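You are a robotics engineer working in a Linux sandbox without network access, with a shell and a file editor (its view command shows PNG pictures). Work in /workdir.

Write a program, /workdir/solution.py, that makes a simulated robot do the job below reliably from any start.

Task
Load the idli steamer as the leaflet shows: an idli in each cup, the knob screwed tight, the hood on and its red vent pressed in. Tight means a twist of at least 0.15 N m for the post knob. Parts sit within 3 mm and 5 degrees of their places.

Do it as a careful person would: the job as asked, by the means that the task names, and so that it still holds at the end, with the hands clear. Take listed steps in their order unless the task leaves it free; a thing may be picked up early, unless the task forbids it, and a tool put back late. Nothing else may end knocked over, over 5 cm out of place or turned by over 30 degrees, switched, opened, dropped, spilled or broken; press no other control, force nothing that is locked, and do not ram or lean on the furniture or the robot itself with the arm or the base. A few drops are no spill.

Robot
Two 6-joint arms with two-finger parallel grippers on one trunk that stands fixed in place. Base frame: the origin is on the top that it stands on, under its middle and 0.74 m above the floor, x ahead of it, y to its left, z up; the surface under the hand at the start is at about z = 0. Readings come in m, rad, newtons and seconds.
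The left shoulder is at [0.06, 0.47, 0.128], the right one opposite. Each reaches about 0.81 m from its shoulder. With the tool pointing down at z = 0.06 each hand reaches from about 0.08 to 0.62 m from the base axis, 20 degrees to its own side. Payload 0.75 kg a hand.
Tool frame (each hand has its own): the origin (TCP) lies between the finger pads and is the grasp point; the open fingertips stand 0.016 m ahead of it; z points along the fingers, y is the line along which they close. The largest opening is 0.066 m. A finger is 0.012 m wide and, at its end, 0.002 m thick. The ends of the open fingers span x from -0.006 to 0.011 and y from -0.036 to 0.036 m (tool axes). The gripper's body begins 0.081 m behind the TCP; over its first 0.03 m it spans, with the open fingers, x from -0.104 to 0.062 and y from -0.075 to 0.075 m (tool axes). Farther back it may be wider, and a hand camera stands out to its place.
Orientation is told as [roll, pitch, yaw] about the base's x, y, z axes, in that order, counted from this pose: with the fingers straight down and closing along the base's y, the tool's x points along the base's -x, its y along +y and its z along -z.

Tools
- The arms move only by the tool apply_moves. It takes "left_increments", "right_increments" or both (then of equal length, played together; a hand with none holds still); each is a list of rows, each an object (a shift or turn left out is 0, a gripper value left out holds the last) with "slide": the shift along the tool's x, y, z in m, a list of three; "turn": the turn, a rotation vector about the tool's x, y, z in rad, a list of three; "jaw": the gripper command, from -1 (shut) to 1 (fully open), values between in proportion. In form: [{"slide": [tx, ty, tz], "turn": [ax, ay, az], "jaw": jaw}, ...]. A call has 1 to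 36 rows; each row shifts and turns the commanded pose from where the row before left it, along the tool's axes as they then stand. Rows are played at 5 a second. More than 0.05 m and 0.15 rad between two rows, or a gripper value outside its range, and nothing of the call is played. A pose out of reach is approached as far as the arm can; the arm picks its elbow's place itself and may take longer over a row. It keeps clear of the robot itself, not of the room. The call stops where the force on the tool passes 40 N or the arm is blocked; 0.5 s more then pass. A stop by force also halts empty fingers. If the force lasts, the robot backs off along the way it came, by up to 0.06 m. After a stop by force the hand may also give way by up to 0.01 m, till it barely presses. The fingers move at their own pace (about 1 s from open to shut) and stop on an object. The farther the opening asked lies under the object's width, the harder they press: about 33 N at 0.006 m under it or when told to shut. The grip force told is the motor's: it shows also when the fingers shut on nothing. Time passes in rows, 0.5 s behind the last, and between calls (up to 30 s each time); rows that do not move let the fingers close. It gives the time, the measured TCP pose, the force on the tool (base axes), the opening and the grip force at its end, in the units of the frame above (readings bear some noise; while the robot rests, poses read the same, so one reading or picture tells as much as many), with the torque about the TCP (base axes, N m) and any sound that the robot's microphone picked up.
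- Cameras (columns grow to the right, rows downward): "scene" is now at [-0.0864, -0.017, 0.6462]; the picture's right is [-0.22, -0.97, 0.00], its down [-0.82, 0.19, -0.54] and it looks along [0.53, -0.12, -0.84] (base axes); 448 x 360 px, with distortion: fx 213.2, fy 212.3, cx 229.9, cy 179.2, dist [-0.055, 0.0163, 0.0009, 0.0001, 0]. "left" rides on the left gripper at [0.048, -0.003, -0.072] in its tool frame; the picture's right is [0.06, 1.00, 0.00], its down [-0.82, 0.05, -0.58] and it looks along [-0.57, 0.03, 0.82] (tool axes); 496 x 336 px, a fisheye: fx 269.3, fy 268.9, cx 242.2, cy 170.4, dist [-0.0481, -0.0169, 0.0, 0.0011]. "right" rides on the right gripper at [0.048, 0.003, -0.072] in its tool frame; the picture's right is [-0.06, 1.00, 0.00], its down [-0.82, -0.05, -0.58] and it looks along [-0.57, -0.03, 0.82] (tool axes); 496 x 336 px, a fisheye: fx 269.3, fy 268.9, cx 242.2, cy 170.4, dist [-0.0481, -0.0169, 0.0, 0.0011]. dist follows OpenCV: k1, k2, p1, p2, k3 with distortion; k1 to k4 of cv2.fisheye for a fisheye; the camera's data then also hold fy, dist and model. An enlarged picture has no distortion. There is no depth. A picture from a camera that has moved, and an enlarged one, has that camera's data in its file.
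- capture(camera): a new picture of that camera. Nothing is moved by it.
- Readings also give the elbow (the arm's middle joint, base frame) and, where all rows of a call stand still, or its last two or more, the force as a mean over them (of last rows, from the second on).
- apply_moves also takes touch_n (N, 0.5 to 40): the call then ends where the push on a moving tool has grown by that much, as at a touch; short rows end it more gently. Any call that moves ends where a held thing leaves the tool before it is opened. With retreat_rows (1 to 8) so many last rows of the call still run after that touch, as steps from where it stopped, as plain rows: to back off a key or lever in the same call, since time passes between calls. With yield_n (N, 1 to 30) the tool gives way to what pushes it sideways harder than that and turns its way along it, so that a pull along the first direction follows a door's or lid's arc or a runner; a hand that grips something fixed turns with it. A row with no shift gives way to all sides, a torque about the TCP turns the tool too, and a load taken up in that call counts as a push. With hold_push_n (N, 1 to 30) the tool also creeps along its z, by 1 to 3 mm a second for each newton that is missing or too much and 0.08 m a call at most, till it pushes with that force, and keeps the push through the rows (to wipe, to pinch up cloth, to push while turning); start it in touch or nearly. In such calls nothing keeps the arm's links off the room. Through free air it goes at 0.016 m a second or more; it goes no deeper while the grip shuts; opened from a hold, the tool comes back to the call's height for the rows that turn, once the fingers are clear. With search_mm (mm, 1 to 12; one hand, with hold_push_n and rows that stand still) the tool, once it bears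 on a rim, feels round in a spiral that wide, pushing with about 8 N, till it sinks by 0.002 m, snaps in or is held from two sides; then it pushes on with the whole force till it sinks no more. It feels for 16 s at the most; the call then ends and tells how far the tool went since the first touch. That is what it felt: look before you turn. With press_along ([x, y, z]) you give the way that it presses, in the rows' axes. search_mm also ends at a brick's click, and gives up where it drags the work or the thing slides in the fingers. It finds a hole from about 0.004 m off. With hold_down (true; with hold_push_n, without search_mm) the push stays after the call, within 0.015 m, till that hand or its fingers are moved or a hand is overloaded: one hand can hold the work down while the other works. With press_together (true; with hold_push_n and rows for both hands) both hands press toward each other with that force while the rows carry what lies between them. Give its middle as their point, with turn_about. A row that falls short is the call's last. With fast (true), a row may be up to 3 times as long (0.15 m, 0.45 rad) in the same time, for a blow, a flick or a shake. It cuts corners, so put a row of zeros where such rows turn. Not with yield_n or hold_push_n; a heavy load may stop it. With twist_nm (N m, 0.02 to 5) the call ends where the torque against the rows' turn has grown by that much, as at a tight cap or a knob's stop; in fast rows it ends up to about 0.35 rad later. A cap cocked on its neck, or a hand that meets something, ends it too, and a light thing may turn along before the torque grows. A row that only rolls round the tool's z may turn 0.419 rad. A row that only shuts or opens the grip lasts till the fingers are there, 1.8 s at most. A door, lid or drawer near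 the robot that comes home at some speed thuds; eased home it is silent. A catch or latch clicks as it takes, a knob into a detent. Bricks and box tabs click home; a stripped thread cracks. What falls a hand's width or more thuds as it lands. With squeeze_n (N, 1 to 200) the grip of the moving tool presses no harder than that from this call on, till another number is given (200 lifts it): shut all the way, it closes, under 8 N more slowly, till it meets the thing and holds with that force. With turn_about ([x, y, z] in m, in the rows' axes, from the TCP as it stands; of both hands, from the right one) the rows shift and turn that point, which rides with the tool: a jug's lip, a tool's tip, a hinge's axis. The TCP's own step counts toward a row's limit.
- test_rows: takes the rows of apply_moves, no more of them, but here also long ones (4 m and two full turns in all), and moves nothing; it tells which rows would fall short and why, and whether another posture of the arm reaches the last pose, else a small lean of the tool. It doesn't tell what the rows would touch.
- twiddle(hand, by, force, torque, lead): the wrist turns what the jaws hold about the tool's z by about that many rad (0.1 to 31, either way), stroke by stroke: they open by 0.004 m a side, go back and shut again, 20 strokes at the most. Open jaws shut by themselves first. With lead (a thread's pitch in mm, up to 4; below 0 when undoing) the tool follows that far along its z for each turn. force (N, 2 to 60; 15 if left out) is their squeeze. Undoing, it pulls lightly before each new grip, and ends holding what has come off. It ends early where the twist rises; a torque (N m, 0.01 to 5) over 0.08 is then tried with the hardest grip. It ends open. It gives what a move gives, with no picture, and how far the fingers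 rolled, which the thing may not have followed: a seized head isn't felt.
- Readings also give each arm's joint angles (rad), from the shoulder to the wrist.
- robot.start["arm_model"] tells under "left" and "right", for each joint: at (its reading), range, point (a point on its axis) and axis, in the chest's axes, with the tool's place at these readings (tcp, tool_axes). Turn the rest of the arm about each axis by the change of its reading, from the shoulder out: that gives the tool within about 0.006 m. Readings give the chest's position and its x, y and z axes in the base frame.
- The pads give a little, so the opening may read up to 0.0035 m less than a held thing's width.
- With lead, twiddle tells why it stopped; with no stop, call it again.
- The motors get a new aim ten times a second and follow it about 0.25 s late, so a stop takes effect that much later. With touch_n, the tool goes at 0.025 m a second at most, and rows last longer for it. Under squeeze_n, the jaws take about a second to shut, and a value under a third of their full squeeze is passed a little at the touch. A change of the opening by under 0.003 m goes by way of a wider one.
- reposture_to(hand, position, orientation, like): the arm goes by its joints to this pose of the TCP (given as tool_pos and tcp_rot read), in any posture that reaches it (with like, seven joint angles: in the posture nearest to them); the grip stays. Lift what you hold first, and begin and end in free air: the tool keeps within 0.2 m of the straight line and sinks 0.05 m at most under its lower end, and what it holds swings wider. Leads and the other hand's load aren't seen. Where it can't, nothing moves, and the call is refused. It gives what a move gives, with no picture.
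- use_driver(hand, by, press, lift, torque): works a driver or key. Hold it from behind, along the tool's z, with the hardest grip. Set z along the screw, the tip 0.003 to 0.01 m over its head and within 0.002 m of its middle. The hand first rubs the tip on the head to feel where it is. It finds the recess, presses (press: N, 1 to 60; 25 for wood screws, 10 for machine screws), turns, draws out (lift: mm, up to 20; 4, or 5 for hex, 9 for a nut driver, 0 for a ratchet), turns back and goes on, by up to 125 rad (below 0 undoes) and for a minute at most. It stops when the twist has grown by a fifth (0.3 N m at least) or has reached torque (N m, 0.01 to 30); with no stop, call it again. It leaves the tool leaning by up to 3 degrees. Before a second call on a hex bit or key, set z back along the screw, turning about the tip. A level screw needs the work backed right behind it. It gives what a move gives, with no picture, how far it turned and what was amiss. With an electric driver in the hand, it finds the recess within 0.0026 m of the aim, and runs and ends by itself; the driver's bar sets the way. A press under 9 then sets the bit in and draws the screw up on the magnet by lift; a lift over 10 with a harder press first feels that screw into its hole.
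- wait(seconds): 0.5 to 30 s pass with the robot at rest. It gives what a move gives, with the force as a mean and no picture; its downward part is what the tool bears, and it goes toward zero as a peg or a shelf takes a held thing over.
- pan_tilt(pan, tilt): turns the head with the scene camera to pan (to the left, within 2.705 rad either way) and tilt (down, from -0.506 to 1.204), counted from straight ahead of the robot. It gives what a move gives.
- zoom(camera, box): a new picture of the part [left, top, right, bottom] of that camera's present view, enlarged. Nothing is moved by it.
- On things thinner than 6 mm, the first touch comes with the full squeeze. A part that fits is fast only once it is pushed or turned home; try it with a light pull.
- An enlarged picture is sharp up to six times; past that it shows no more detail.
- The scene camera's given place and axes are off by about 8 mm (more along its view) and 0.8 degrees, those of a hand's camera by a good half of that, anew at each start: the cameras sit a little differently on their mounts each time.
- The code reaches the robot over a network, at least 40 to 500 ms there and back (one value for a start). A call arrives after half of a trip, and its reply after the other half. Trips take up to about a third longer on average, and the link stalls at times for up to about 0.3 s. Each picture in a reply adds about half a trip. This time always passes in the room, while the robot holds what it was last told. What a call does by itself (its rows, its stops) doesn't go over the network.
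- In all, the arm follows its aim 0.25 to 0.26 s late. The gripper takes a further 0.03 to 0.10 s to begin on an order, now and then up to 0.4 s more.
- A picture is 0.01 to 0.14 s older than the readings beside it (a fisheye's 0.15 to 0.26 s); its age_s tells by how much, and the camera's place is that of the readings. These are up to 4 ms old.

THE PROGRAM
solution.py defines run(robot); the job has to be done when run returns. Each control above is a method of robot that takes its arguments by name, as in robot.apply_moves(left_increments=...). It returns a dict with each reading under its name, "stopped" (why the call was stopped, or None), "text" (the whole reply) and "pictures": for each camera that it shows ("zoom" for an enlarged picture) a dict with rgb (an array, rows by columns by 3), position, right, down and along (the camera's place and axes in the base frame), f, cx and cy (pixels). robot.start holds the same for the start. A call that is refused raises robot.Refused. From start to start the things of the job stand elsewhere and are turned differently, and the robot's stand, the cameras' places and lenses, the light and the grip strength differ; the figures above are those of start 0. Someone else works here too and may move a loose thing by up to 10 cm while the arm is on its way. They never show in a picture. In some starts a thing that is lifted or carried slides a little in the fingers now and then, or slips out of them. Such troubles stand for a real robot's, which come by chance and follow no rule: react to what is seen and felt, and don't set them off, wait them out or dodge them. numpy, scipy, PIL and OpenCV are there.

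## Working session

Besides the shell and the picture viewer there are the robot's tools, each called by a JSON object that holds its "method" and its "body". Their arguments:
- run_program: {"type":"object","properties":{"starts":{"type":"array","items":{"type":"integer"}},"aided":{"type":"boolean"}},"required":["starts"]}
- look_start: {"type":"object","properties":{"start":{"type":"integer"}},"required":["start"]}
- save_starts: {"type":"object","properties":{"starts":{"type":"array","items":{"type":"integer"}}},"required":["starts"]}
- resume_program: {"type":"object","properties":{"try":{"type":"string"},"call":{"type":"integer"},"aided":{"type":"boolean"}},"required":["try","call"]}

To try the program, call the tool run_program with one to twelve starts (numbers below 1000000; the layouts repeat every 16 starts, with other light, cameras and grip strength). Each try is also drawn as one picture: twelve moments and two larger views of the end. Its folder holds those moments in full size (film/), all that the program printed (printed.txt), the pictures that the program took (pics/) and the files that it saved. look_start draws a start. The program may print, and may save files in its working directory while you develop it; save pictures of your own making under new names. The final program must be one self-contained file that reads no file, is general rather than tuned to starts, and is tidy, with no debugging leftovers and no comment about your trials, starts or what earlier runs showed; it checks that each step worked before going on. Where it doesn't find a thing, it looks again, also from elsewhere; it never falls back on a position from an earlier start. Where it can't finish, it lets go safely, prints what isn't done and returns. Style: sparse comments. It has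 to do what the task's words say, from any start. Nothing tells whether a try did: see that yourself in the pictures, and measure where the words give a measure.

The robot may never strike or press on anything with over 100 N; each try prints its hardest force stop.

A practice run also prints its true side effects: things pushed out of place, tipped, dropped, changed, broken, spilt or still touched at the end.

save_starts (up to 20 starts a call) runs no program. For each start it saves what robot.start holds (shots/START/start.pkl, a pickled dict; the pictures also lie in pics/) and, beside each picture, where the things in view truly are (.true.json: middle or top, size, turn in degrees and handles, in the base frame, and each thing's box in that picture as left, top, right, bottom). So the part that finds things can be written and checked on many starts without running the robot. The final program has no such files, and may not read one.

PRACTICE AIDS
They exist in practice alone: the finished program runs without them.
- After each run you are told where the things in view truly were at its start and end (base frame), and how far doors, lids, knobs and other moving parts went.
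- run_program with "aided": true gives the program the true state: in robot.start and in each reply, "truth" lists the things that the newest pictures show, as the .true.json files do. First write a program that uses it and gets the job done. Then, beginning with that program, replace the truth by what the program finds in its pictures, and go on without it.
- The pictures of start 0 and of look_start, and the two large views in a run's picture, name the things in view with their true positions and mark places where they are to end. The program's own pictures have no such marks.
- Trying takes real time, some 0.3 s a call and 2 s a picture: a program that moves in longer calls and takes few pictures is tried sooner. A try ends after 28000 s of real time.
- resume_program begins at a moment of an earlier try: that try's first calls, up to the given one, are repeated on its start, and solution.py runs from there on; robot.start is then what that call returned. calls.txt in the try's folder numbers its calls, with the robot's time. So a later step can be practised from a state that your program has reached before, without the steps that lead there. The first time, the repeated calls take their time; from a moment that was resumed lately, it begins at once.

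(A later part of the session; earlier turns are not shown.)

```bash
cd /workdir && cat build.sh && wc -l src/*.py && python3 dev/wrap.py && cat dev/x44.py && ls runs | tail -5 && tail -30 runs/047_start245/dbg.txt | cut -c1-220
```

```text
#!/bin/bash
# ./build.sh final | ./build.sh [dev/extra.py]
cd /workdir
if [ "$1" = final ]; then cat src/p[1-9]*.py > solution.py; else cat src/p[1-9]*.py src/dbg.py $1 > solution.py; fi
python3 -m py_compile solution.py && wc solution.py
   133 src/dbg.py
   137 src/p1_geom.py
   154 src/p2_shapes.py
   225 src/p3_vision.py
   170 src/p4_arm.py
   146 src/p5_plan.py
   384 src/p6_job.py
   318 src/p7_work.py
   464 src/p8_steps.py
  2131 total

def DEV(robot):
    CASES={577.1:('042_start242',373),244.9:('042_start245',147),429.4:('042_start245',276),593.5:('042_start245',381),408.6:('042_start242',262),272.9:('042_start242',165)}
    run,call=CASES[min(CASES,key=lambda t:abs(t-robot.start['time_s']))]; log('CASE',run,call,robot.start['time_s'])
    job=restore(robot,run,int(call))
    if call==373:
        job.attempt(job.set_knob); job.attempt(job.screw_knob); job.inspect(); return
    arm,mould=job.right,job.tiers[-1]
    job.inspect(); job.nudge(mould,.0375,mould.T@turn('z',rad(6.5 if call%2 else -6.5))@inv(mould.T))
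    job.attempt(job.check_tier); job.park(arm); job.inspect()
043_start245
044_start242
045_start245
046_start242
047_start245
    job.inspect(); job.nudge(mould,.0375,mould.T@turn('z',rad(6.5 if call%2 else -6.5))@inv(mould.T))
                   ~~~~~~~~~^^^^^^^^^^^^^^^^^^^^^^^^^^^^^^^^^^^^^^^^^^^^^^^^^^^^^^^^^^^^^^^^^^^^^^^^^
  File "solution.py", line 1660, in nudge
    self.go(arm, back(goal, .05))
    ~~~~~~~^^^^^^^^^^^^^^^^^^^^^^
  File "solution.py", line 2048, in g
    try: r=f(self,*a,**k)
           ~^^^^^^^^^^^^^
  File "solution.py", line 912, in go
    arm.follow(np.vstack([arm.paced(leg, speed) for leg in legs]))
    ~~~~~~~~~~^^^^^^^^^^^^^^^^^^^^^^^^^^^^^^^^^^^^^^^^^^^^^^^^^^^^
  File "solution.py", line 593, in follow
    played = self.play(np.array(commands), **options)
  File "solution.py", line 580, in play
    if not self.call(rows, **options):
           ~~~~~~~~~^^^^^^^^^^^^^^^^^
  File "solution.py", line 568, in call
    self.read(self.robot.apply_moves(**{self.side + '_increments': rows}, **options))
              ~~~~~~~~~~~~~~~~~~~~~~^^^^^^^^^^^^^^^^^^^^^^^^^^^^^^^^^^^^^^^^^^^^^^^^
  File "solution.py", line 2113, in g
    r=f(**k); ST['t']=r.get('time_s',ST['t'])
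           ~~~~~~~~~~~~^^
Refused: row 1 steps farther than a row can; nothing moved

 600.7  TRUTH [([0.376, -0.157, 0.079], -91.0), ([0.37, -0.157, 0.041], -91.0), ([0.37, -0.157, 0.083], -91.0), ([0.379, -0.153, 0.126], 148.0, 3), ([0.397, -0.195, 0.034], -134.0), ([0.218, -0.495, 0.016], -57.0, 3), ([
 600.7  end; real 196 s
```

```bash
cd /workdir && cat src/p4_arm.py src/p5_plan.py && head -30 runs/047_start245/dbg.txt | cut -c1-260
```

```text
# --------------------------------------------------------------------- arm

class Trouble(Exception):
    pass


SLIDING = np.array([2.2, 7.5, 6.3, 3.5, 3., 2.5]) * MM     # how far a moving joint trails its command
STICKING = np.array([6., 11., 9., 7.5, 8., 6.5]) * MM      # how far the command must lead to start it
STIFFNESS = np.array([43, 265, 227, 10, 37, 10.4])         # N m for each rad that it trails
SUBSETS = [list(c) for n in range(1, 7) for c in itertools.combinations(range(6), n)]
OPEN = .066


class Arm:
    """One arm, driven joint by joint with its friction and sag made up for.

    error holds the joints' zero errors, the misplacement of the arm's foot and that of its camera.
    """

    def __init__(self, robot, side):
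        self.robot, self.side = robot, side
        self.foot = shift(*SHOULDER[side])
        self.error, self.gain = np.zeros(18), np.ones(3)
        self.read(robot.start)
        self.mount = inv(self.foot @ forward(self.q)) @ stated_pose(robot.start['pictures'][side])
        self.command, self.bias = self.q.copy(), np.zeros(6)
        self.load = self.grip = None
        self.heard, self.fault = [], None

    def read(self, reply):
        self.reply = reply
        self.width, self.squeeze = reply[self.side + '_width'], reply[self.side + '_grasp_force']
        q = np.delete(reply[self.side + '_joint angles'], 2) * ([-1, 1, 1, -1, 1, -1] if self.side == 'left' else 1)
        T = shift(*reply[self.side + '_tool_pos'])
        T[:3, :3] = Rotation.from_euler('xyz', reply[self.side + '_tcp_rot']).as_matrix()
        other = inverse(inv(self.foot) @ T @ DOWN)
        self.q = (q + other) / 2 if np.abs(other - q).max() < .02 else q

    def tool(self, q=None, error=None):
        error = self.error if error is None else error
        return self.foot @ step(error[6:12]) @ forward((self.q if q is None else q) + error[:6])

    def lens(self, error=None):
        return self.mount @ step((self.error if error is None else error)[12:])

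    def joints(self, T):
        return inverse(inv(self.foot @ step(self.error[6:12])) @ T) - self.error[:6]

    def call(self, rows, **options):
        """False where the rows were stopped or fell short; the command is then what the joints read."""
        self.read(self.robot.apply_moves(**{self.side + '_increments': rows}, **options))
        text = self.reply['text']
        self.heard += [word for word in ('snap', 'pop', 'crack') if word in text.partition('heard:')[2].split('\n')[0]]
        self.fault = self.reply['stopped'] or 'out of reach' in text and 'out of reach'
        if self.fault:
            self.command, self.bias = self.q.copy(), np.zeros(6)
        return not self.fault

    def play(self, commands, **options):
        for part in np.split(commands, range(36, len(commands), 36)):
            T = forward(np.vstack([self.command, part]))
            rows = [{'slide': d[:3].tolist(), 'turn': d[3:].tolist()} for d in gap(inv(T[:-1]) @ T[1:])]
            if not self.call(rows, **options):
                return False
            self.command = part[-1]
        return True

    def follow(self, path, free=True, **options):
        """Runs through the joint readings in path, a row each. free: nothing is touched on the way."""
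        way, turned, last, commands = np.zeros(6), self.q.copy(), self.q, []
        for q in path:
            now = np.where(np.abs(q - last) > 4e-4, np.sign(q - last), way)
            turned = np.where(now != way, last, turned)
            way, last = now, np.where(np.abs(q - last) > 4e-4, q, last)
            commands.append(q + self.bias + SLIDING * way)
        played = self.play(np.array(commands), **options)
        if free and not played:
            raise Trouble('the %s arm was stopped: %s' % (self.side, self.fault))
        if free:
            lead, slid = self.command - self.q, np.abs(path[-1] - turned) > .008
            self.bias = np.where(slid, .2 * self.bias + .8 * (lead - SLIDING * way),
                                 np.clip(self.bias, lead - STICKING, lead + STICKING))

    def paced(self, path, speed):
        """Rows along a joint path that ease in and out."""
        T = forward(path)
        spin = np.arccos(np.clip(((T[1:, :3, :3] * T[:-1, :3, :3]).sum((1, 2)) - 1) / 2, -1, 1))
        rate = min(.55, 4 * speed + .1)
        cost = np.max([norm(np.diff(T[:, :3, 3], axis=0)) / speed, spin / rate,
                       np.abs(np.diff(path, axis=0)).max(1) / (1.6 * rate)], 0)
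        along = np.r_[0, np.cumsum(cost + 1e-9)]
        ease = min(4, int(along[-1] * 5))
        pace = np.convolve(np.ones(int(np.ceil(along[-1] * 5))), np.ones(ease + 1))
        at = np.cumsum(pace) / pace.sum() * along[-1]
        return np.array([np.interp(at, along, column) for column in path.T]).T

    def straight(self, *goals):
        """Joint paths of straight moves from here through the goals."""
        poses = [self.tool(), *goals]
        return [self.joints(between(A, B, np.linspace(0, 1, 12))) for A, B in zip(poses, poses[1:])]

    def slide(self, *goals, speed=.06, **options):
        legs = self.straight(*goals)
        if not all(smooth(leg) for leg in legs):
            raise Trouble('a straight move is out of reach')
        self.follow(np.vstack([self.paced(leg, speed) for leg in legs]), **options)

    def settle(self, goal, point, slack, tries=7):
        """Nudges single joints till the tool's point and axes are within slack (across, up, angle) of goal."""
        weight = 1 / np.repeat(slack, [2, 1, 3])

        def miss(q):
            T = self.tool(q)
            return weight * np.r_[put(goal, point) - put(T, point), gap(goal @ inv(T))[3:]]

        for attempt in range(tries):
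            e = miss(self.q)
            if norm(e) < 1 + .08 * attempt:
                return True
            J = np.array([(e - miss(self.q + d * 1e-4)) / 1e-4 for d in np.eye(6)]).T
            options = []
            for some in SUBSETS:
                A, d = J[:, some], np.zeros(6)
                d[some] = np.linalg.solve(A.T @ A + 2e3 * np.eye(len(some)), A.T @ e)
                d = np.sign(d) * np.clip(np.abs(d), STICKING - SLIDING, .025)
                options.append((np.sum((J @ d - e) ** 2) + np.sum((A * .0015) ** 2), d))
            d = min(options, key=lambda option: option[0])[1]
            before, way = self.q, np.sign(d)
            if not self.play(np.tile(before + d + self.bias + SLIDING * way, (2, 1))):
                return False
            slid = (self.q - before) * way > .0015
            lead = self.command - self.q - SLIDING * way
            self.bias = np.clip(np.where(slid, .3 * self.bias + .7 * lead, self.bias + .002 * way),
                                self.bias - .006, self.bias + .006)
        return norm(miss(self.q)) < 1.6

    def press(self, force):
        """Bears straight down from where the tool is, with that force and no other."""
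        rise = (self.tool(self.q + 1e-4 * np.eye(6))[:, 2, 3] - self.tool()[2, 3]) / 1e-4
        goal = self.q + self.bias - force * rise / STIFFNESS
        return self.play(self.command + np.outer([.4, .8, 1], goal - self.command))

    def roll(self, angle, pace, **options):
        """Turns the last joint alone, by at most pace a row."""
        rows = int(abs(angle) / pace) + 1
        return self.play(self.command + np.outer(np.arange(1, rows + 1) * angle / rows, np.eye(6)[5]), **options)

    def jaws(self, width, **options):
        return self.call([{'jaw': float(np.clip(2 * width / OPEN - 1, -1, 1))}, {}], **options)

    def picture(self, points=None):
        """A picture from this hand, enlarged round the given points."""
        pose = self.tool() @ self.lens()
        wide = Cam(self.robot.start['pictures'][self.side], pose)
        box = None if points is None else wide.box(points)
        if box is None:
            cam = Cam(self.robot.capture(camera=self.side)['pictures'][self.side], pose, self.gain)
        else:
            cam = Cam(self.robot.zoom(camera=self.side, box=box)['pictures']['zoom'], pose, self.gain)
        for finger in finger_hulls(self.width):
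            cam.cover(put(self.tool(), finger))
        return cam


def smooth(path):
    return bool(np.isfinite(path).all() and np.abs(np.diff(path, axis=0)).max() < .7
                and (path > np.minimum(LOW + [0, 0, .3, 0, .08, 0], path[0] - .01)).all()
                and (path < np.maximum(HIGH, path[0] + .01)).all())


# ---------------------------------------------------------------- clearance

def block(near, far, pitch=9):
    """Points on the faces between two rectangles, each given as (x0, x1, y0, y1, z) in mm."""
    near, far = np.array(near, float), np.array(far, float)
    size = np.abs([max(near[1] - near[0], far[1] - far[0]), max(near[3] - near[2], far[3] - far[2]), far[4] - near[4]])
    u = np.stack(np.meshgrid(*[np.linspace(0, 1, int(s / pitch) + 2) for s in size]), -1).reshape(-1, 3)
    u = u[((u == 0) | (u == 1)).any(1)]
    r = near + u[:, 2:] * (far - near)
    return np.c_[r[:, 0] + u[:, 0] * (r[:, 1] - r[:, 0]), r[:, 2] + u[:, 1] * (r[:, 3] - r[:, 2]), r[:, 4]] * MM


FINGER = np.vstack([block((-5, 5, 0, 1.5, 16), (-10, 8, 1.5, 7.5, 1), 5),
                    block((-12, 10, 2, 10, -6), (-27, 20, 5, 25, -45), 12),
                    block((-22, 20, 5, 25, -57), (-20, 20, 5, 25, -68), 14)])
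BODY = np.vstack([block((-17, 17, -75, 75, -70), (-19, 19, -75, 75, -92), 12),
                  block((-31, 31, -35, 35, -88), (-40, 16, -20, 20, -130), 14),
                  block((30, 42, -3, 3, -79), (30, 42, -3, 3, -85)),
                  put(shift(.048, 0, -.072) @ turn('y', rad(-35)), block((-7, 7, -7, 7, 2), (-7, 7, -7, 7, -14))),
                  put(shift(-.0825, 0, -.1046) @ turn('y', rad(25)),
                      block((-21, 21, -21, 21, 0), (-21, 21, -21, 21, -23), 11)),
                  block((-62, -45, -12, 12, -112), (-62, -45, -12, 12, -128), 12)])
FIXTURES = [(0, 0, .055, .05), (0, 0, .035, 1.)] + [
    column for x, y, _ in SHOULDER.values() for column in ((x, y, .1, .02), (x, y, .065, .15), (x - .11, y, .07, .075))]
BARRED = [(0, 0, .066)] + [(x, y, .129) for x, y, _ in SHOULDER.values()]      # the robot keeps its fingers out
LEAFLET_LEAN, LEAFLET_HEIGHT = rad(26), .27
SIDES = -.64, .47       # beyond these the table is not looked over, so the hands stay high


def finger_points(width):
    side = FINGER + [.003, width / 2, 0]
    return side, side * [1, -1, 1]


def finger_hulls(width):
    side = block((-5, 5, 0, 1.5, 16), (-30, 21, 7, 30, -56), 6) + [.003, width / 2, 0]
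    return side, side * [1, -1, 1]


class Space:
    """What the arms must keep clear of: upright columns (x, y, radius, top) and leaning leaflets (x, y0, y1)."""

    def __init__(self, columns, leaflets):
        self.columns, self.leaflets = np.array(FIXTURES + list(columns), float), leaflets

    def distance(self, X, reach):
        """How far each point is from the nearest obstacle; exact up to reach."""
        x, y, z = X.reshape(-1, 3).T.astype(np.float32)
        d = np.minimum(z + .002, outside(np.minimum(y - SIDES[0], SIDES[1] - y), z - .14))
        for x0, y0, y1 in self.leaflets:
            k = np.flatnonzero(x > x0 - reach)
            face = (x0 - x[k]) * np.cos(LEAFLET_LEAN) + z[k] * np.sin(LEAFLET_LEAN)
            d[k] = np.minimum(d[k], outside(outside(face, z[k] - LEAFLET_HEIGHT), np.maximum(y0 - y[k], y[k] - y1)))
        index, ceiling = np.arange(len(d)), np.inf
        for cx, cy, r, top in sorted(self.columns.tolist(), key=lambda column: -column[3]):
            if top < ceiling - .015:
                ceiling, k = top, np.flatnonzero(z < top + reach)
                x, y, z, index = x[k], y[k], z[k], index[k]
            k = np.flatnonzero((np.abs(x - cx) < r + reach) & (np.abs(y - cy) < r + reach))
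            d[index[k]] = np.minimum(d[index[k]], outside(np.hypot(x[k] - cx, y[k] - cy) - r, z[k] - top))
        return d.reshape(X.shape[:-1])

    def margin(self, arm, q, width, least=0., load=None):
        """Clearance of each posture, as a share of the room that its tightest point should have."""
        tool = arm.tool(q)
        points = np.vstack([*finger_points(width), BODY] + ([] if load is None else [load]))
        wanted = np.maximum(np.clip(.002 + .11 * (.016 - points[:, 2]), .002, .012), least)
        share = (self.distance(put(tool, points), .025) / wanted).min(-1)
        sides = put(tool, [[0, .045, -.02], [0, -.045, -.02]])[..., :2]
        for x, y, r in BARRED:
            share = np.minimum(share, (norm(sides - [x, y]).min(-1) - r) / .004)
        wrist = put(tool, [[0, 0, -.145], [0, 0, -.17], [0, 0, -.2]])
        fore = put(arm.foot @ elbow(q), np.outer(np.linspace(.1, .28, 7), [1, 0, 0]))
        return np.minimum(share, ((self.distance(np.concatenate([wrist, fore], -2), .07) - .036) / .018).min(-1))

    def cost(self, arm, poses, width):
        """poses: for each candidate the tool poses that it passes through."""
        q = arm.joints(poses)
        cost = strain(q).max(-1)
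        cost[~(np.abs(np.diff(q, axis=-2)).max((-1, -2)) < 1.2)] = np.inf
        fit = np.isfinite(cost)
        if fit.any():
            share = self.margin(arm, q[fit].reshape(-1, 6), width).reshape(fit.sum(), -1).min(-1)
            cost[fit] += np.where(share > .3, 3 / np.clip(share, .3, 1.6) ** 2 - 3 / 1.6 ** 2, np.inf)
        return cost

    def climb(self, arm, P, height, width, load):
        """Two joint paths from P to that height: straight up, then drawn in and tipped if the arm is too short."""
        above = shift(0, 0, np.linspace(max(height - P[2, 3], 0), 0, 6)) @ P
        top = next((T for T in above if np.isfinite(strain(arm.joints(T)))), P)
        first, short = arm.joints(between(P, top, np.linspace(0, 1, 12))), height - top[2, 3]
        toward = unit((P[:3, 3] - arm.foot[:3, 3]) * [1, 1, 0])
        options = [(.3, first[-1:])]
        for inward, tip in itertools.product((0, .06, .12), (0, .25, .5)) if short > .01 else ():
            T = step([0, 0, 0, *np.cross(toward, [0, 0, tip])]) @ top
            T[:3, 3] = top[:3, 3] - inward * toward + [0, 0, short]
            leg = arm.joints(between(top, T, np.linspace(0, 1, 8)))
            if smooth(leg) and np.isfinite(strain(leg[-1])):
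                options.append((min(self.margin(arm, leg, width, .008, load).min(), 1) - inward - .3 * tip, leg))
        return first, max(options, key=lambda option: option[0])[1]

    def route(self, arm, goal, width, load=None):
        """Joint paths up, across and down to goal, as low as there is room for."""
        start, best = arm.tool(), (0, None)
        for height in np.arange(min(start[2, 3], goal[2, 3], .42), .43, .025):
            (rise, leave), (sink, arrive) = (self.climb(arm, P, height, width, load) for P in (start, goal))
            for across in crossings(arm, leave[-1], arrive[-1], height):
                legs = [leg for leg in (rise, leave, across, arrive[::-1], sink[::-1])
                        if not np.ptp(leg, axis=0).max() < 1e-3]
                if all(map(smooth, legs)):
                    share, way = self.margin(arm, across, width, .015, load), arm.tool(across)[:, :3, 3]
                    # Where lifting does not help, the ends may be tighter than is asked of the way between them.
                    near = [s + (height < P[2, 3] + .04) + 12 * norm(way - P[:3, 3]) + .6 * norm(across - q)
                            for s, P, q in ((.8 * share[0], start, rise[0]), (.8 * share[-1], goal, sink[0]))]
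                    score = share / np.clip(np.minimum(*near), .05, 1)
                    if score.min() >= 1:
                        return legs
                    escape = (.55 + height / 10) * (score[3:].min() >= 1)       # from too close to something
                    best = max(best, (max(score.min(), escape), legs), key=lambda option: option[0])
        if best[0] < .55:
            raise Trouble('no clear way for the %s arm' % arm.side)
        return best[1]


def outside(a, b):
    return np.sqrt(np.maximum(a, 0) ** 2 + np.maximum(b, 0) ** 2) + np.minimum(np.maximum(a, b), 0)


def crossings(arm, q0, q1, height):
    """Ways from one posture to another: swinging round the shoulder, joint by joint, and drawn in on the way."""
    u = np.linspace(0, 1, 25)[:, None]
    ends = []
    for T in arm.tool(np.array([q0, q1])):
        x, y, z = T[:3, 3] - arm.foot[:3, 3]
        yaw, tilt, roll = Rotation.from_matrix((T @ DOWN)[:3, :3]).as_euler('ZYX')
        ends.append(np.array([np.arctan2(y, x), np.hypot(x, y), z, wrap(yaw - np.arctan2(y, x)), tilt, roll]))
    for inward in (0, .08, .16):
        az, r, z, yaw, tilt, roll = (ends[0] + u * (ends[1] - ends[0])).T
        arc = np.minimum(1, 1.6 * np.sin(np.pi * u[:, 0])) * (inward > 0)
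        r, z = np.maximum(r - inward * arc, np.minimum(r, .24)), z + arc * np.maximum(height - arm.foot[2, 3] - z, 0)
        places = arm.foot @ turn('z', az) @ shift(r, 0, z)
        yield arm.joints(places @ turn('z', yaw) @ turn('y', tilt) @ turn('x', roll) @ DOWN)
        if not inward:
            yield q0 + u * (q1 - q0)

   0.0  CASE 042_start245 381 594.2
 593.5  > inspect
 600.7   go right at [ 377.  -153.6  244.3] yaw 45 tilt -5 off [-197.7  -93.7   18.6]
 600.7   f001_sight orange share 0.95/0.92 n 151 at [ 373.6 -154.9  104.3] moved [-1.   1.   0.4] lean 3.6 turned -0.7
 600.7   f002_sight green share 0.78/0.77 n 188 at [ 375.1 -154.3   -2. ] moved [ 0.3  2.1 -2.5] lean 0.1 turned -0.0
 600.7    steamer [ 375.  -154.4   -1.8] yaw 29.0 top askew [-0.8] true [([0.376, -0.157, 0.079], -91.0)] [(0.0, 0), (0.0, 0), (-1.0, 3)]
 600.7  Traceback (most recent call last):
  File "solution.py", line 2125, in run
    try: DEV(Spy(robot))
         ~~~^^^^^^^^^^^^
  File "solution.py", line 2140, in DEV
    job.inspect(); job.nudge(mould,.0375,mould.T@turn('z',rad(6.5 if call%2 else -6.5))@inv(mould.T))
                   ~~~~~~~~~^^^^^^^^^^^^^^^^^^^^^^^^^^^^^^^^^^^^^^^^^^^^^^^^^^^^^^^^^^^^^^^^^^^^^^^^^
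  File "solution.py", line 1660, in nudge
    self.go(arm, back(goal, .05))
    ~~~~~~~^^^^^^^^^^^^^^^^^^^^^^
  File "solution.py", line 2048, in g
    try: r=f(self,*a,**k)
           ~^^^^^^^^^^^^^
  File "solution.py", line 912, in go
    arm.follow(np.vstack([arm.paced(leg, speed) for leg in legs]))
    ~~~~~~~~~~^^^^^^^^^^^^^^^^^^^^^^^^^^^^^^^^^^^^^^^^^^^^^^^^^^^^
  File "solution.py", line 593, in follow
    played = self.play(np.array(commands), **options)
  File "solution.py", line 580, in play
    if not self.call(rows, **options):
           ~~~~~~~~~^^^^^^^^^^^^^^^^^
  File "solution.py", line 568, in call
    self.read(self.robot.apply_moves(**{self.side + '_increments': rows}, **options))
              ~~~~~~~~~~~~~~~~~~~~~~^^^^^^^^^^^^^^^^^^^^^^^^^^^^^^^^^^^^^^^^^^^^^^^^
```

```bash
cd /workdir && cat src/p6_job.py
```

```text
# ------------------------------------------------- knowing where things are

class Thing:
    def __init__(self, kind, T):
        self.kind, self.T = kind, T
        self.aboard = self.home = kind is DISH      # it lies on the steamer; it sits there as it should
        self.missing = self.fallen = False
        self.failed, self.bearing = [], None

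    @property
    def place(self):
        return self.T[:3, 3]

    def hull(self, pad=0.):
        hull = self.kind.hull
        if self.kind is MOULD:
            hull = np.vstack([hull * [1.09, 1.09, 1], hull * [.85, .85, 0], circle(24) * .0144 + [0, 0, HUB * MM]])
        return put(self.T, hull + pad * unit(hull * [1, 1, 0]))

    def columns(self, pad=0.):
        if lean(self.T) > .3:
            X = self.hull()
            return [(*X.mean(0)[:2], norm(X - X.mean(0)).max() + pad, X[:, 2].max() + pad)]
        return [(*put(self.T, [x, y, top / 2])[:2], r + pad, self.T[2, 3] + top + pad)
                for x, y, r, top in self.kind.columns]


AREA = np.array([.27, -.13, 0]), np.array([.36, .51])
PARK = {'left': shift(.3, .42, .3) @ DOWN, 'right': shift(.3, -.47, .3) @ DOWN}
ARM_ERROR = np.r_[[.04] * 6, [.005] * 3, [.01] * 3, [.006] * 3, [.008] * 3]
HEAD_ERROR = np.r_[.008, .008, .012, [.014] * 3]
PLAY = rad(8)       # of a mould on the post
COUNT = {MOULD: 3, HOOD: 1, KNOB: 1, VENT: 1, CAKE: 9}
SMALL = CAKE, KNOB, VENT
ANYWHERE = (.03, .03, .03, .08, .08, .2)


class World:
    """The arms, the things on the table and the cameras' calibration."""

    def __init__(self, robot):
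        self.robot = robot
        self.left, self.right = self.arms = Arm(robot, 'left'), Arm(robot, 'right')
        self.things, self.leaflets, self.sightings, self.marks = [], [], [], []
        self.head, self.head_error, self.head_gain = None, np.zeros(6), 1
        self.clutter, self.phantoms, self.bare = [], [], np.zeros((0, 3))
        self.tiers, self.calibrated, self.pad, self.credit = [], False, 0., .03

    def all(self, kind, aboard=None):
        return [t for t in self.things if t.kind is kind and aboard in (None, t.aboard)]

    def one(self, kind):
        return next(iter(self.all(kind)), None)

    def space(self, *without, extra=()):
        skip = [*without, *(arm.load for arm in self.arms)]
        columns = [c for t in [*self.things, *extra] if t not in skip and not t.missing for c in t.columns(self.pad)]
        leaflets = [(x - self.pad, y0 - self.pad, y1 + self.pad) for x, y0, y1 in self.leaflets]
        return Space(columns + [c for c in self.clutter if c not in skip], leaflets)

    def move_steamer(self, part, T):
        """Brings the part to T and the steamer with it; a mould may tilt and turn a little by itself."""
        yaw = wrap(heading(T) - heading(self.one(DISH).T), THIRD) if part.kind is MOULD else 0
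        was, now = put(part.T, part.kind.middle), put(T, part.kind.middle)
        moved = shift(*now) @ turn('z', yaw * (abs(yaw) > PLAY)) @ shift(*-was)
        own, floor = T @ inv(part.T), part.place[2] - .003
        for thing in self.things:
            if thing.aboard:
                carried = part.kind is MOULD and thing.kind in (MOULD, CAKE) and thing.place[2] > floor
                thing.T = (own if carried else moved) @ thing.T

    def go(self, arm, goal, speed=.16):
        load = None
        if arm.load:
            rims = [circle(12 + int(r * 400)) * r + [x, y, -.008] for x, y, r, _ in arm.load.kind.columns]
            load = put(arm.grip, np.vstack(rims))
        legs = self.space().route(arm, goal, arm.width, load)
        if legs:
            arm.follow(np.vstack([arm.paced(leg, speed) for leg in legs]))

    def park(self, arm):
        if norm(arm.tool()[:3, 3] - PARK[arm.side][:3, 3]) > .06:
            lift, fold = .17 * (arm.tool()[2, 3] < .29), max(.75 - arm.q[2], 0)
            if not self.things and lift + fold:
                arm.follow(arm.paced(arm.q + np.outer([0, 1], [0, -lift - fold / 2, fold, 0, -fold / 2, 0]), .15))
            self.go(arm, PARK[arm.side])

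    def from_head(self, picture):
        return Cam(picture, self.head.pose @ step(self.head_error), self.head_gain)

    def overview(self):
        """The whole work area from the head, pieced together from enlarged pictures."""
        if self.head is None:
            self.robot.pan_tilt(pan=-.08, tilt=1.02)
            picture = self.robot.capture(camera='scene')['pictures']['scene']
            self.head = Cam(picture, stated_pose(picture))
            self.head_gain = self.head.balance(grid([.25, -.1, 0], (.2, .35), .01))
        corners = np.vstack([grid(*AREA, 2 * AREA[1]), [.58, 0, .19]])
        uv = np.clip(self.head.project(corners), 3, self.head.size - 3)
        edge, zoom = np.ptp(uv, axis=0) / (3, 2), 3.4
        size = ((np.ptp(uv, axis=0) + 24) * zoom).astype(int).tolist()
        whole = dict(f=self.head.f[0] * zoom, rgb=np.zeros((*size[::-1], 3), np.uint8))
        whole['cx'], whole['cy'] = (self.head.centre - uv.min(0) + 12) * zoom
        for cell in itertools.product(range(3), range(2)):
            low = uv.min(0) + edge * cell
            box = [int(v) for v in np.r_[low - 2, low + edge + 2]]
            tile = self.robot.zoom(camera='scene', box=box)['pictures']['zoom']
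            k = whole['f'] / tile['f']
            warp = np.array([[k, 0, whole['cx'] - k * tile['cx']], [0, k, whole['cy'] - k * tile['cy']]])
            cv2.warpAffine(tile['rgb'], warp, tuple(size), whole['rgb'], cv2.INTER_LINEAR, cv2.BORDER_TRANSPARENT)
        return self.from_head(whole)

    def check_steamer(self):
        """Makes sure from the head that nobody has moved the steamer."""
        dish = self.one(DISH)
        picture = self.robot.zoom(camera='scene', box=self.head.box(dish.hull(.02)))['pictures']['zoom']
        score = likeness(self.from_head(picture), DISH, grid(dish.place, .004, .004), .005).max()
        if score < .2:
            raise Trouble('the steamer is not where it was')

    def find_leaflets(self, cam):
        """The leaflets stand behind the things, each on a long edge between table and paper."""
        x, y = np.arange(self.one(DISH).place[0] + .1, .75, .002), np.arange(-.66, .66, .004)
        rgb, seen = cam.read(cam.project(np.stack(np.broadcast_arrays(x[:, None], y, 0.), -1)))
        table = np.median(np.log(cam.read(cam.project(grid([.2, 0, 0], .15, .01)))[0] + 4), 0)
        colour = np.log(rgb + 4) - table
        pale = colour[..., 2] - colour[..., 0]
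        paper = cv2.blur(ramp(pale, .1, .2) * ramp(colour[..., 1], -.1, .05) * seen, (5, 1))
        wood = cv2.blur(ramp(np.abs(pale), .16, .08) * seen, (5, 1))
        edge = np.roll(paper, -2, 0) * np.roll(wood, 4, 0)
        edge[:4] = edge[-8:] = 0
        self.leaflets = []
        for _ in range(2):
            row = cv2.blur(edge, (1, 3)).sum(1).argmax()
            on = cv2.blur(paper[row + 1:row + 6].max(0)[None], (9, 1))[0] > .5
            runs = [r for r in np.split(np.arange(len(y)), np.flatnonzero(np.diff(on)) + 1) if on[r[0]]]
            run = max(runs, key=lambda r: edge[row, r].sum(), default=[])
            if edge[row, run].sum() > 10:
                self.leaflets.append((x[row], y[run[0]], y[run[-1]] if y[run[-1]] < .3 else .8))
                edge[:, max(run[0] - 5, 0):run[-1] + 5] = 0

    def vacant(self, places, radius, *without):
        """Whether something that wide can stand at each of the places."""
        free = np.ones(len(places), bool)
        for x, y, r, _ in self.space(*without).columns:
            free &= norm(places[:, :2] - [x, y]) > r - self.pad + radius
        for x, y0, y1 in self.leaflets:
            free &= (places[:, 0] < x - radius) | (places[:, 1] < y0 - .12) | (places[:, 1] > y1 + radius)
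        return free

    def detect(self, cam, kind, middle, half, count):
        """Poses of up to count things of that kind that stand free on the table."""
        loose = [t for t in self.things if (kind is DISH if t.aboard else t.kind in (kind, *SMALL))] + self.clutter
        others = [(t.kind.shape, t.T) for t in self.things if t.kind in (DISH, MOULD) and not (t in loose or t.missing)]
        found, radius = [], .7 * kind.columns[0, 2]
        for score, place in seek(cam, kind, middle, half, 2 * count + 1, lambda X: self.vacant(X, radius, *loose)):
            T = mould_pose(cam, place) if kind is MOULD else shift(*place)
            tip = .2 if kind is CAKE and cam.model else .02
            prior = ANYWHERE if self.pad and kind in (DISH, MOULD) else (.01, .01, .004, tip, tip, .2)
            stack = [(MOULD.shape, T @ inv(self.one(DISH).T) @ t.T) for t in self.tiers if kind is DISH]
            fit = Fit([cam], kind.shape, T, [6, 4, 2] if kind in (DISH, MOULD) else [3, 2], prior, others + stack)
            worth = (score + fit.share) / 2
            if kind is HOOD:
                worth = (worth + Fit([cam], GLASS, fit.T, [6, 3, 2], (.004, .004, .004, .01, .01, 1), others).share) / 2
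            elif kind in SMALL and cam.model is None:       # from the head, gleams on steel look much alike
                worth -= .18 + .1 * sum(norm(place - p) < .02 for p in self.phantoms)
            if score > .3 and worth > .42:
                found.append((worth, fit))
        return [fit for _, fit in sorted(found, key=lambda f: -f[0])[:count]]

    def find_steamer(self, cam):
        dish = self.one(DISH)
        for fit in self.detect(cam, DISH, *((dish.place * [1, 1, 0], .13) if dish else AREA), 1):
            T = shift(*fit.T[:2, 3])
            if dish is None:
                dish = Thing(DISH, T)
                self.things.append(dish)
                self.note('head', np.zeros(6), dish, cam, fit)
            elif self.calibrated and norm(T[:2, 3] - dish.place[:2]) > .012:
                self.move_steamer(dish, T)
                for top in self.tiers[-1:]:
                    self.move_steamer(top, squared(top.T, mould_pose(cam, top.place)))
            dish.bearing = unit(put(inv(cam.pose), fit.T[:3, 3]))

    def survey(self):
        """Looks over the table from the head and brings the things on it up to date."""
        for arm in self.arms:
            self.park(arm)
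        cam, self.clutter = self.overview(), []
        self.find_steamer(cam)
        for kind in COUNT:
            if kind is HOOD and not self.leaflets and self.one(DISH):
                self.find_leaflets(cam)
            if kind is KNOB:
                self.mask(cam)
            wanted = COUNT[kind] - len(self.all(kind, aboard=True))
            for thing, fit in self.match(kind, cam, self.detect(cam, kind, *AREA, wanted + 1) if wanted else []):
                thing.bearing = unit(put(inv(cam.pose), fit.T[:3, 3]))
                if kind is MOULD and self.pad:
                    self.note('head', np.zeros(6), thing, cam, fit)
        self.map_table(cam)

    def map_table(self, cam):
        """Finds how much bare table lies round each place, and the small things that are no parts."""
        pitch = .003
        places = grid(*AREA, pitch)
        places = places.reshape(-1, len(np.unique(places[:, 0])), 3)
        light = np.log(cam.read(cam.project(places))[0] + 4)
        hue, shade = np.diff(light), light.mean(-1)
        odd = norm(cv2.blur(hue - np.median(hue[norm(places - [.2, 0, 0]) < .2], 0), (3, 3))) > .1
        odd |= np.abs(shade - cv2.GaussianBlur(shade, (0, 0), 2)) > .13
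        odd = cv2.morphologyEx(odd.astype(np.uint8), cv2.MORPH_OPEN, np.ones((2, 2)))
        room = cv2.distanceTransform(1 - odd, cv2.DIST_L2, 5) * pitch
        self.bare = np.dstack([places[..., :2], room])[::7, ::7].reshape(-1, 3)
        count, blobs = cv2.connectedComponents(odd)
        for X in (places[blobs == i] for i in range(1, count)):
            middle, radius = X.mean(0), norm(X - X.mean(0)).max()
            if len(X) > 40 and radius < .04 and self.vacant(middle[None], .018)[0]:
                self.clutter.append((*middle[:2], radius, .022))

    def mask(self, cam):
        """Blanks out the steamer and the hood's knob."""
        for thing in [t for t in self.things if t.aboard or t.kind is HOOD and not t.missing]:
            cam.cover(thing.hull())
            if thing.kind is DISH:
                cam.cover(put(thing.T, np.vstack([circle(8) * .006, circle(8) * .004 + [0, 0, STUD_TOP * MM]])), 0)

    def match(self, kind, cam, fits):
        """Hands each pose to the thing known there, else to a missing or new one, else to one whose place is empty."""
        free, pairs = [t for t in self.all(kind, aboard=False) if all(t is not arm.load for arm in self.arms)], []

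        def claim(thing, fit):
            way = norm(thing.place - fit.T[:3, 3])
            if thing.missing or way < .025:
                return way + thing.missing
            return way + (3 if cam.read(cam.project(thing.hull(.005)))[1].all() else np.inf)

        for fit in sorted(fits, key=lambda fit: min([claim(t, fit) for t in free] + [1])):
            thing = min(free, key=lambda t: claim(t, fit), default=None)
            cost = claim(thing, fit) if thing else np.inf
            if cost > 3 and len(self.all(kind)) < COUNT[kind]:
                thing = Thing(kind, fit.T)
                self.things.append(thing)
            elif cost < 3.13:
                free.remove(thing)
            else:
                continue
            self.clutter = [c for c in self.clutter if norm(fit.T[:2, 3] - c[:2]) > .025]
            thing.fallen |= thing.missing
            thing.T, thing.missing = shift(*fit.T[:2, 3], 0) @ turn('z', heading(fit.T)), False
            pairs.append((thing, fit))
        return pairs

    def note(self, who, q, thing, cam, fit):
        """Keeps a sighting of the dish or a mould on the table for the calibration."""
        if thing not in self.marks:
            self.marks.append(thing)
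        self.sightings.append((who, q, self.marks.index(thing), inv(fit.T) @ cam.pose, fit.weights(2, 4e-4, .002)))

    def solve(self):
        """Finds the errors of both arms and of the head that best explain the sightings."""
        who, q, mark, seen, root = map(np.array, zip(*self.sightings))
        start = np.array([[*t.place[:2], heading(t.T)] for t in self.marks]).ravel()

        def residuals(x):
            eyes, marks = np.tile(self.head.pose @ step(x[36:42]), (len(who), 1, 1)), x[42:].reshape(-1, 3)
            poses = (shift(marks[:, 0], marks[:, 1]) @ turn('z', marks[:, 2]))[mark]
            for arm, error in zip(self.arms, (x[:18], x[18:36])):
                own, fingers = who == arm.side, (who == arm.side) & (mark < 0)
                eyes[own] = arm.tool(q[own], error) @ arm.lens(error)
                poses[fingers] = arm.tool(q[fingers], error)
            r = (root @ gap(seen @ inv(eyes) @ poses)[..., None]).ravel()
            errors = x[:42] / np.r_[ARM_ERROR, ARM_ERROR, HEAD_ERROR]
            return np.r_[r / (1 + (r / 2.5) ** 2) ** .25, errors, (x[42:] - start) / .1]

        guess = np.r_[self.left.error, self.right.error, self.head_error, start]
        result = least_squares(residuals, guess, x_scale=.01, max_nfev=15)
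        self.left.error, self.right.error, self.head_error = np.split(result.x[:42], [18, 36])
        for thing, (x, y, yaw) in zip(self.marks, result.x[42:].reshape(-1, 3)):
            thing.T = shift(x, y) @ turn('z', yaw)

    def view(self, arm, point, yaw, tilt, near=.2):
        """Brings the hand's camera as near to the point as is safe, from a side counted from the arm's own."""
        toward = point - arm.foot[:3, 3]
        reach = np.arange(near, .42, .02)
        poses = (shift(*point) @ hand(np.arctan2(toward[1], toward[0]) + rad(yaw), rad(tilt))
                 @ shift(-.048 + .276 * reach, 0, .072 - .961 * reach))
        space, stay = self.space(), np.stack([poses, poses], 1)
        good = np.flatnonzero(np.maximum(space.cost(arm, stay, OPEN), space.cost(arm, stay, 0)) < 2)
        if len(good):
            self.go(arm, poses[good[0]])
        return len(good) > 0

    def find_fingers(self, arm, cams):
        """Where the fingers are in the hand's pictures tells how its camera sits."""
        shape, lens = fingers_shape(arm.width), arm.lens()
        for cam in cams:
            cam.pose, cam.blind = lens, Cam(self.robot.start['pictures'][arm.side], lens).blind
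        X, _, out, _ = shape.outline(lens[:3, 3])
        moves = np.array(list(itertools.product(np.arange(-14, 15, 1.), repeat=3)))[::3, None] * MM
        dark = cv2.GaussianBlur(np.mean([tint(cam.rgb, 'dark') for cam in cams], 0) ** 2, (0, 0), 1.5)
        sides = (cams[0].project(X[::3] + out[::3] * side + moves) for side in (-.0012, .0012))
        inner, outer = (dark[tuple(np.clip(uv, 0, cams[0].size - 1).astype(int).T[::-1])] for uv in sides)
        guess = shift(*moves[(inner - outer).sum(0).argmax(), 0])
        fit = Fit(cams, shape, guess, [6, 4, 3, 2, 2], [.004] * 3 + [.006] * 3)
        if fit.share > .4:
            self.sightings.append((arm.side, np.zeros(6), -1, inv(fit.T) @ lens, fit.weights(8, 1e-4, .004)))

    def study(self, arm, cam, first):
        """Fits the dish and the moulds in one picture of a hand and updates the calibration."""
        for thing in sorted(self.marks, key=lambda t: t is not first):
            cam.pose = arm.tool() @ arm.lens()
            if cam.read(cam.project(thing.hull()))[1].mean() < .45 or norm(thing.place - cam.pose[:3, 3]) > .45:
                continue
            guess = thing.T
            if sum(s[0] == arm.side for s in self.sightings) < 6:
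                found = seek(cam, thing.kind, thing.place, .06 if thing is first else .03)
                guess = shift(*found[0][1] - thing.place) @ guess if found else guess
            others = [(t.kind.shape, t.T) for t in self.marks if t is not thing]
            fit = Fit([cam], thing.kind.shape, guess, [9, 7, 5, 4, 3, 2, 2], ANYWHERE, others)
            if fit.share > .6 and fit.count > 40:
                self.note(arm.side, arm.q, thing, cam, fit)
                if thing is first:
                    self.solve()
        if norm(arm.tool()[:3, 3] - arm.tool(error=np.zeros(18))[:3, 3]) > self.credit:
            arm.error, self.credit = np.zeros(18), self.credit + .01
            raise Trouble('something was moved while the cameras were checked')

    def find_post(self):
        """Finds how the three-sided post is turned, from close views of its top."""
        arm, dish, neck = self.right, self.one(DISH), shift(0, 0, .135)
        yaws, scores, prior = rad(np.arange(0, 120, 2)), [], [.003] * 5 + [.001]
        for yaw, tilt in ((0, 5), (-40, 20), (0, 40), (40, 20), (-20, 35), (20, 35)):
            if len(scores) < 4 and self.view(arm, dish.place + neck[:3, 3], yaw, tilt, .13):
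                cam = arm.picture(put(shift(*dish.place) @ neck, .025 * np.vstack([np.eye(3), -np.eye(3)])))
                rough = Fit([cam], POST, shift(*dish.place), [30, 20, 12, 8], prior, pivot=neck).T
                turned = rough @ turn('z', yaws - heading(rough))
                fits = [Fit([cam], POST, T, [12, 6, 3], prior, pivot=neck) for T in turned]
                if max(fit.share for fit in fits) > .6:
                    scores.append([sharpness(cam, POST, fit.T) for fit in fits])
        if len(scores) < 2:
            raise Trouble('the post was not seen well enough')
        score = np.sum(scores, 0)
        near = score.argmax() + np.arange(-2, 3)
        weight = score.take(near, mode='wrap') - score.take(near, mode='wrap').min()
        dish.T = shift(*dish.place) @ turn('z', wrap(np.average(near, weights=weight) * yaws[1], THIRD))

    def tour(self, arm, views):
        cams = []
        for thing, yaw, tilt in views:
            self.pad = .02 if sum(s[0] == arm.side for s in self.sightings) > 2 else .04
            if self.view(arm, thing.place + [0, 0, .025], yaw, tilt):
                cams.append(arm.picture())
                arm.gain = arm.gain * cams[-1].balance(self.bare[self.bare[:, 2] > .025] * [1, 1, 0]) ** (1 / len(cams))
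                self.study(arm, cams[-1], thing)
        if sum(s[0] == arm.side for s in self.sightings) < 4:
            raise Trouble('the %s hand saw too little to check its camera' % arm.side)
        self.find_fingers(arm, cams)
        self.solve()
        self.park(arm)

    def calibrate(self):
        """Both hands look at the dish and the moulds from several sides."""
        for arm in self.arms:
            arm.error = np.zeros(18)
            self.park(arm)
        self.things, self.sightings, self.marks, self.pad, self.head_error = [], [], [], .02, np.zeros(6)
        self.survey()
        if len(self.marks) < 4:
            raise Trouble('the dish and the three moulds were not all found')
        dish = self.one(DISH)
        near, middle, far = sorted(self.all(MOULD), key=lambda t: norm(t.place - SHOULDER['right']))
        self.tour(self.left, ((far, 0, 20), (middle, 45, 0), (middle, -35, 35), (near, 30, 35), (near, -40, 5)))
        self.tour(self.right, ((near, -30, 35), (middle, 0, 35), (near, 35, 10), (dish, 40, 30), (dish, 0, 0),
                               (dish, -60, 10), (dish, -25, 40), (dish, 110, -15)))
        known, self.pad = [(t.T, t.bearing) for t in self.marks], 0.
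        self.survey()
        if any(norm(t.bearing - bearing) > .007 for t, (_, bearing) in zip(self.marks, known)):
            raise Trouble('something was moved while the cameras were checked')
        for thing, (T, _) in zip(self.marks, known):
            thing.T = T
        self.calibrated = True
```

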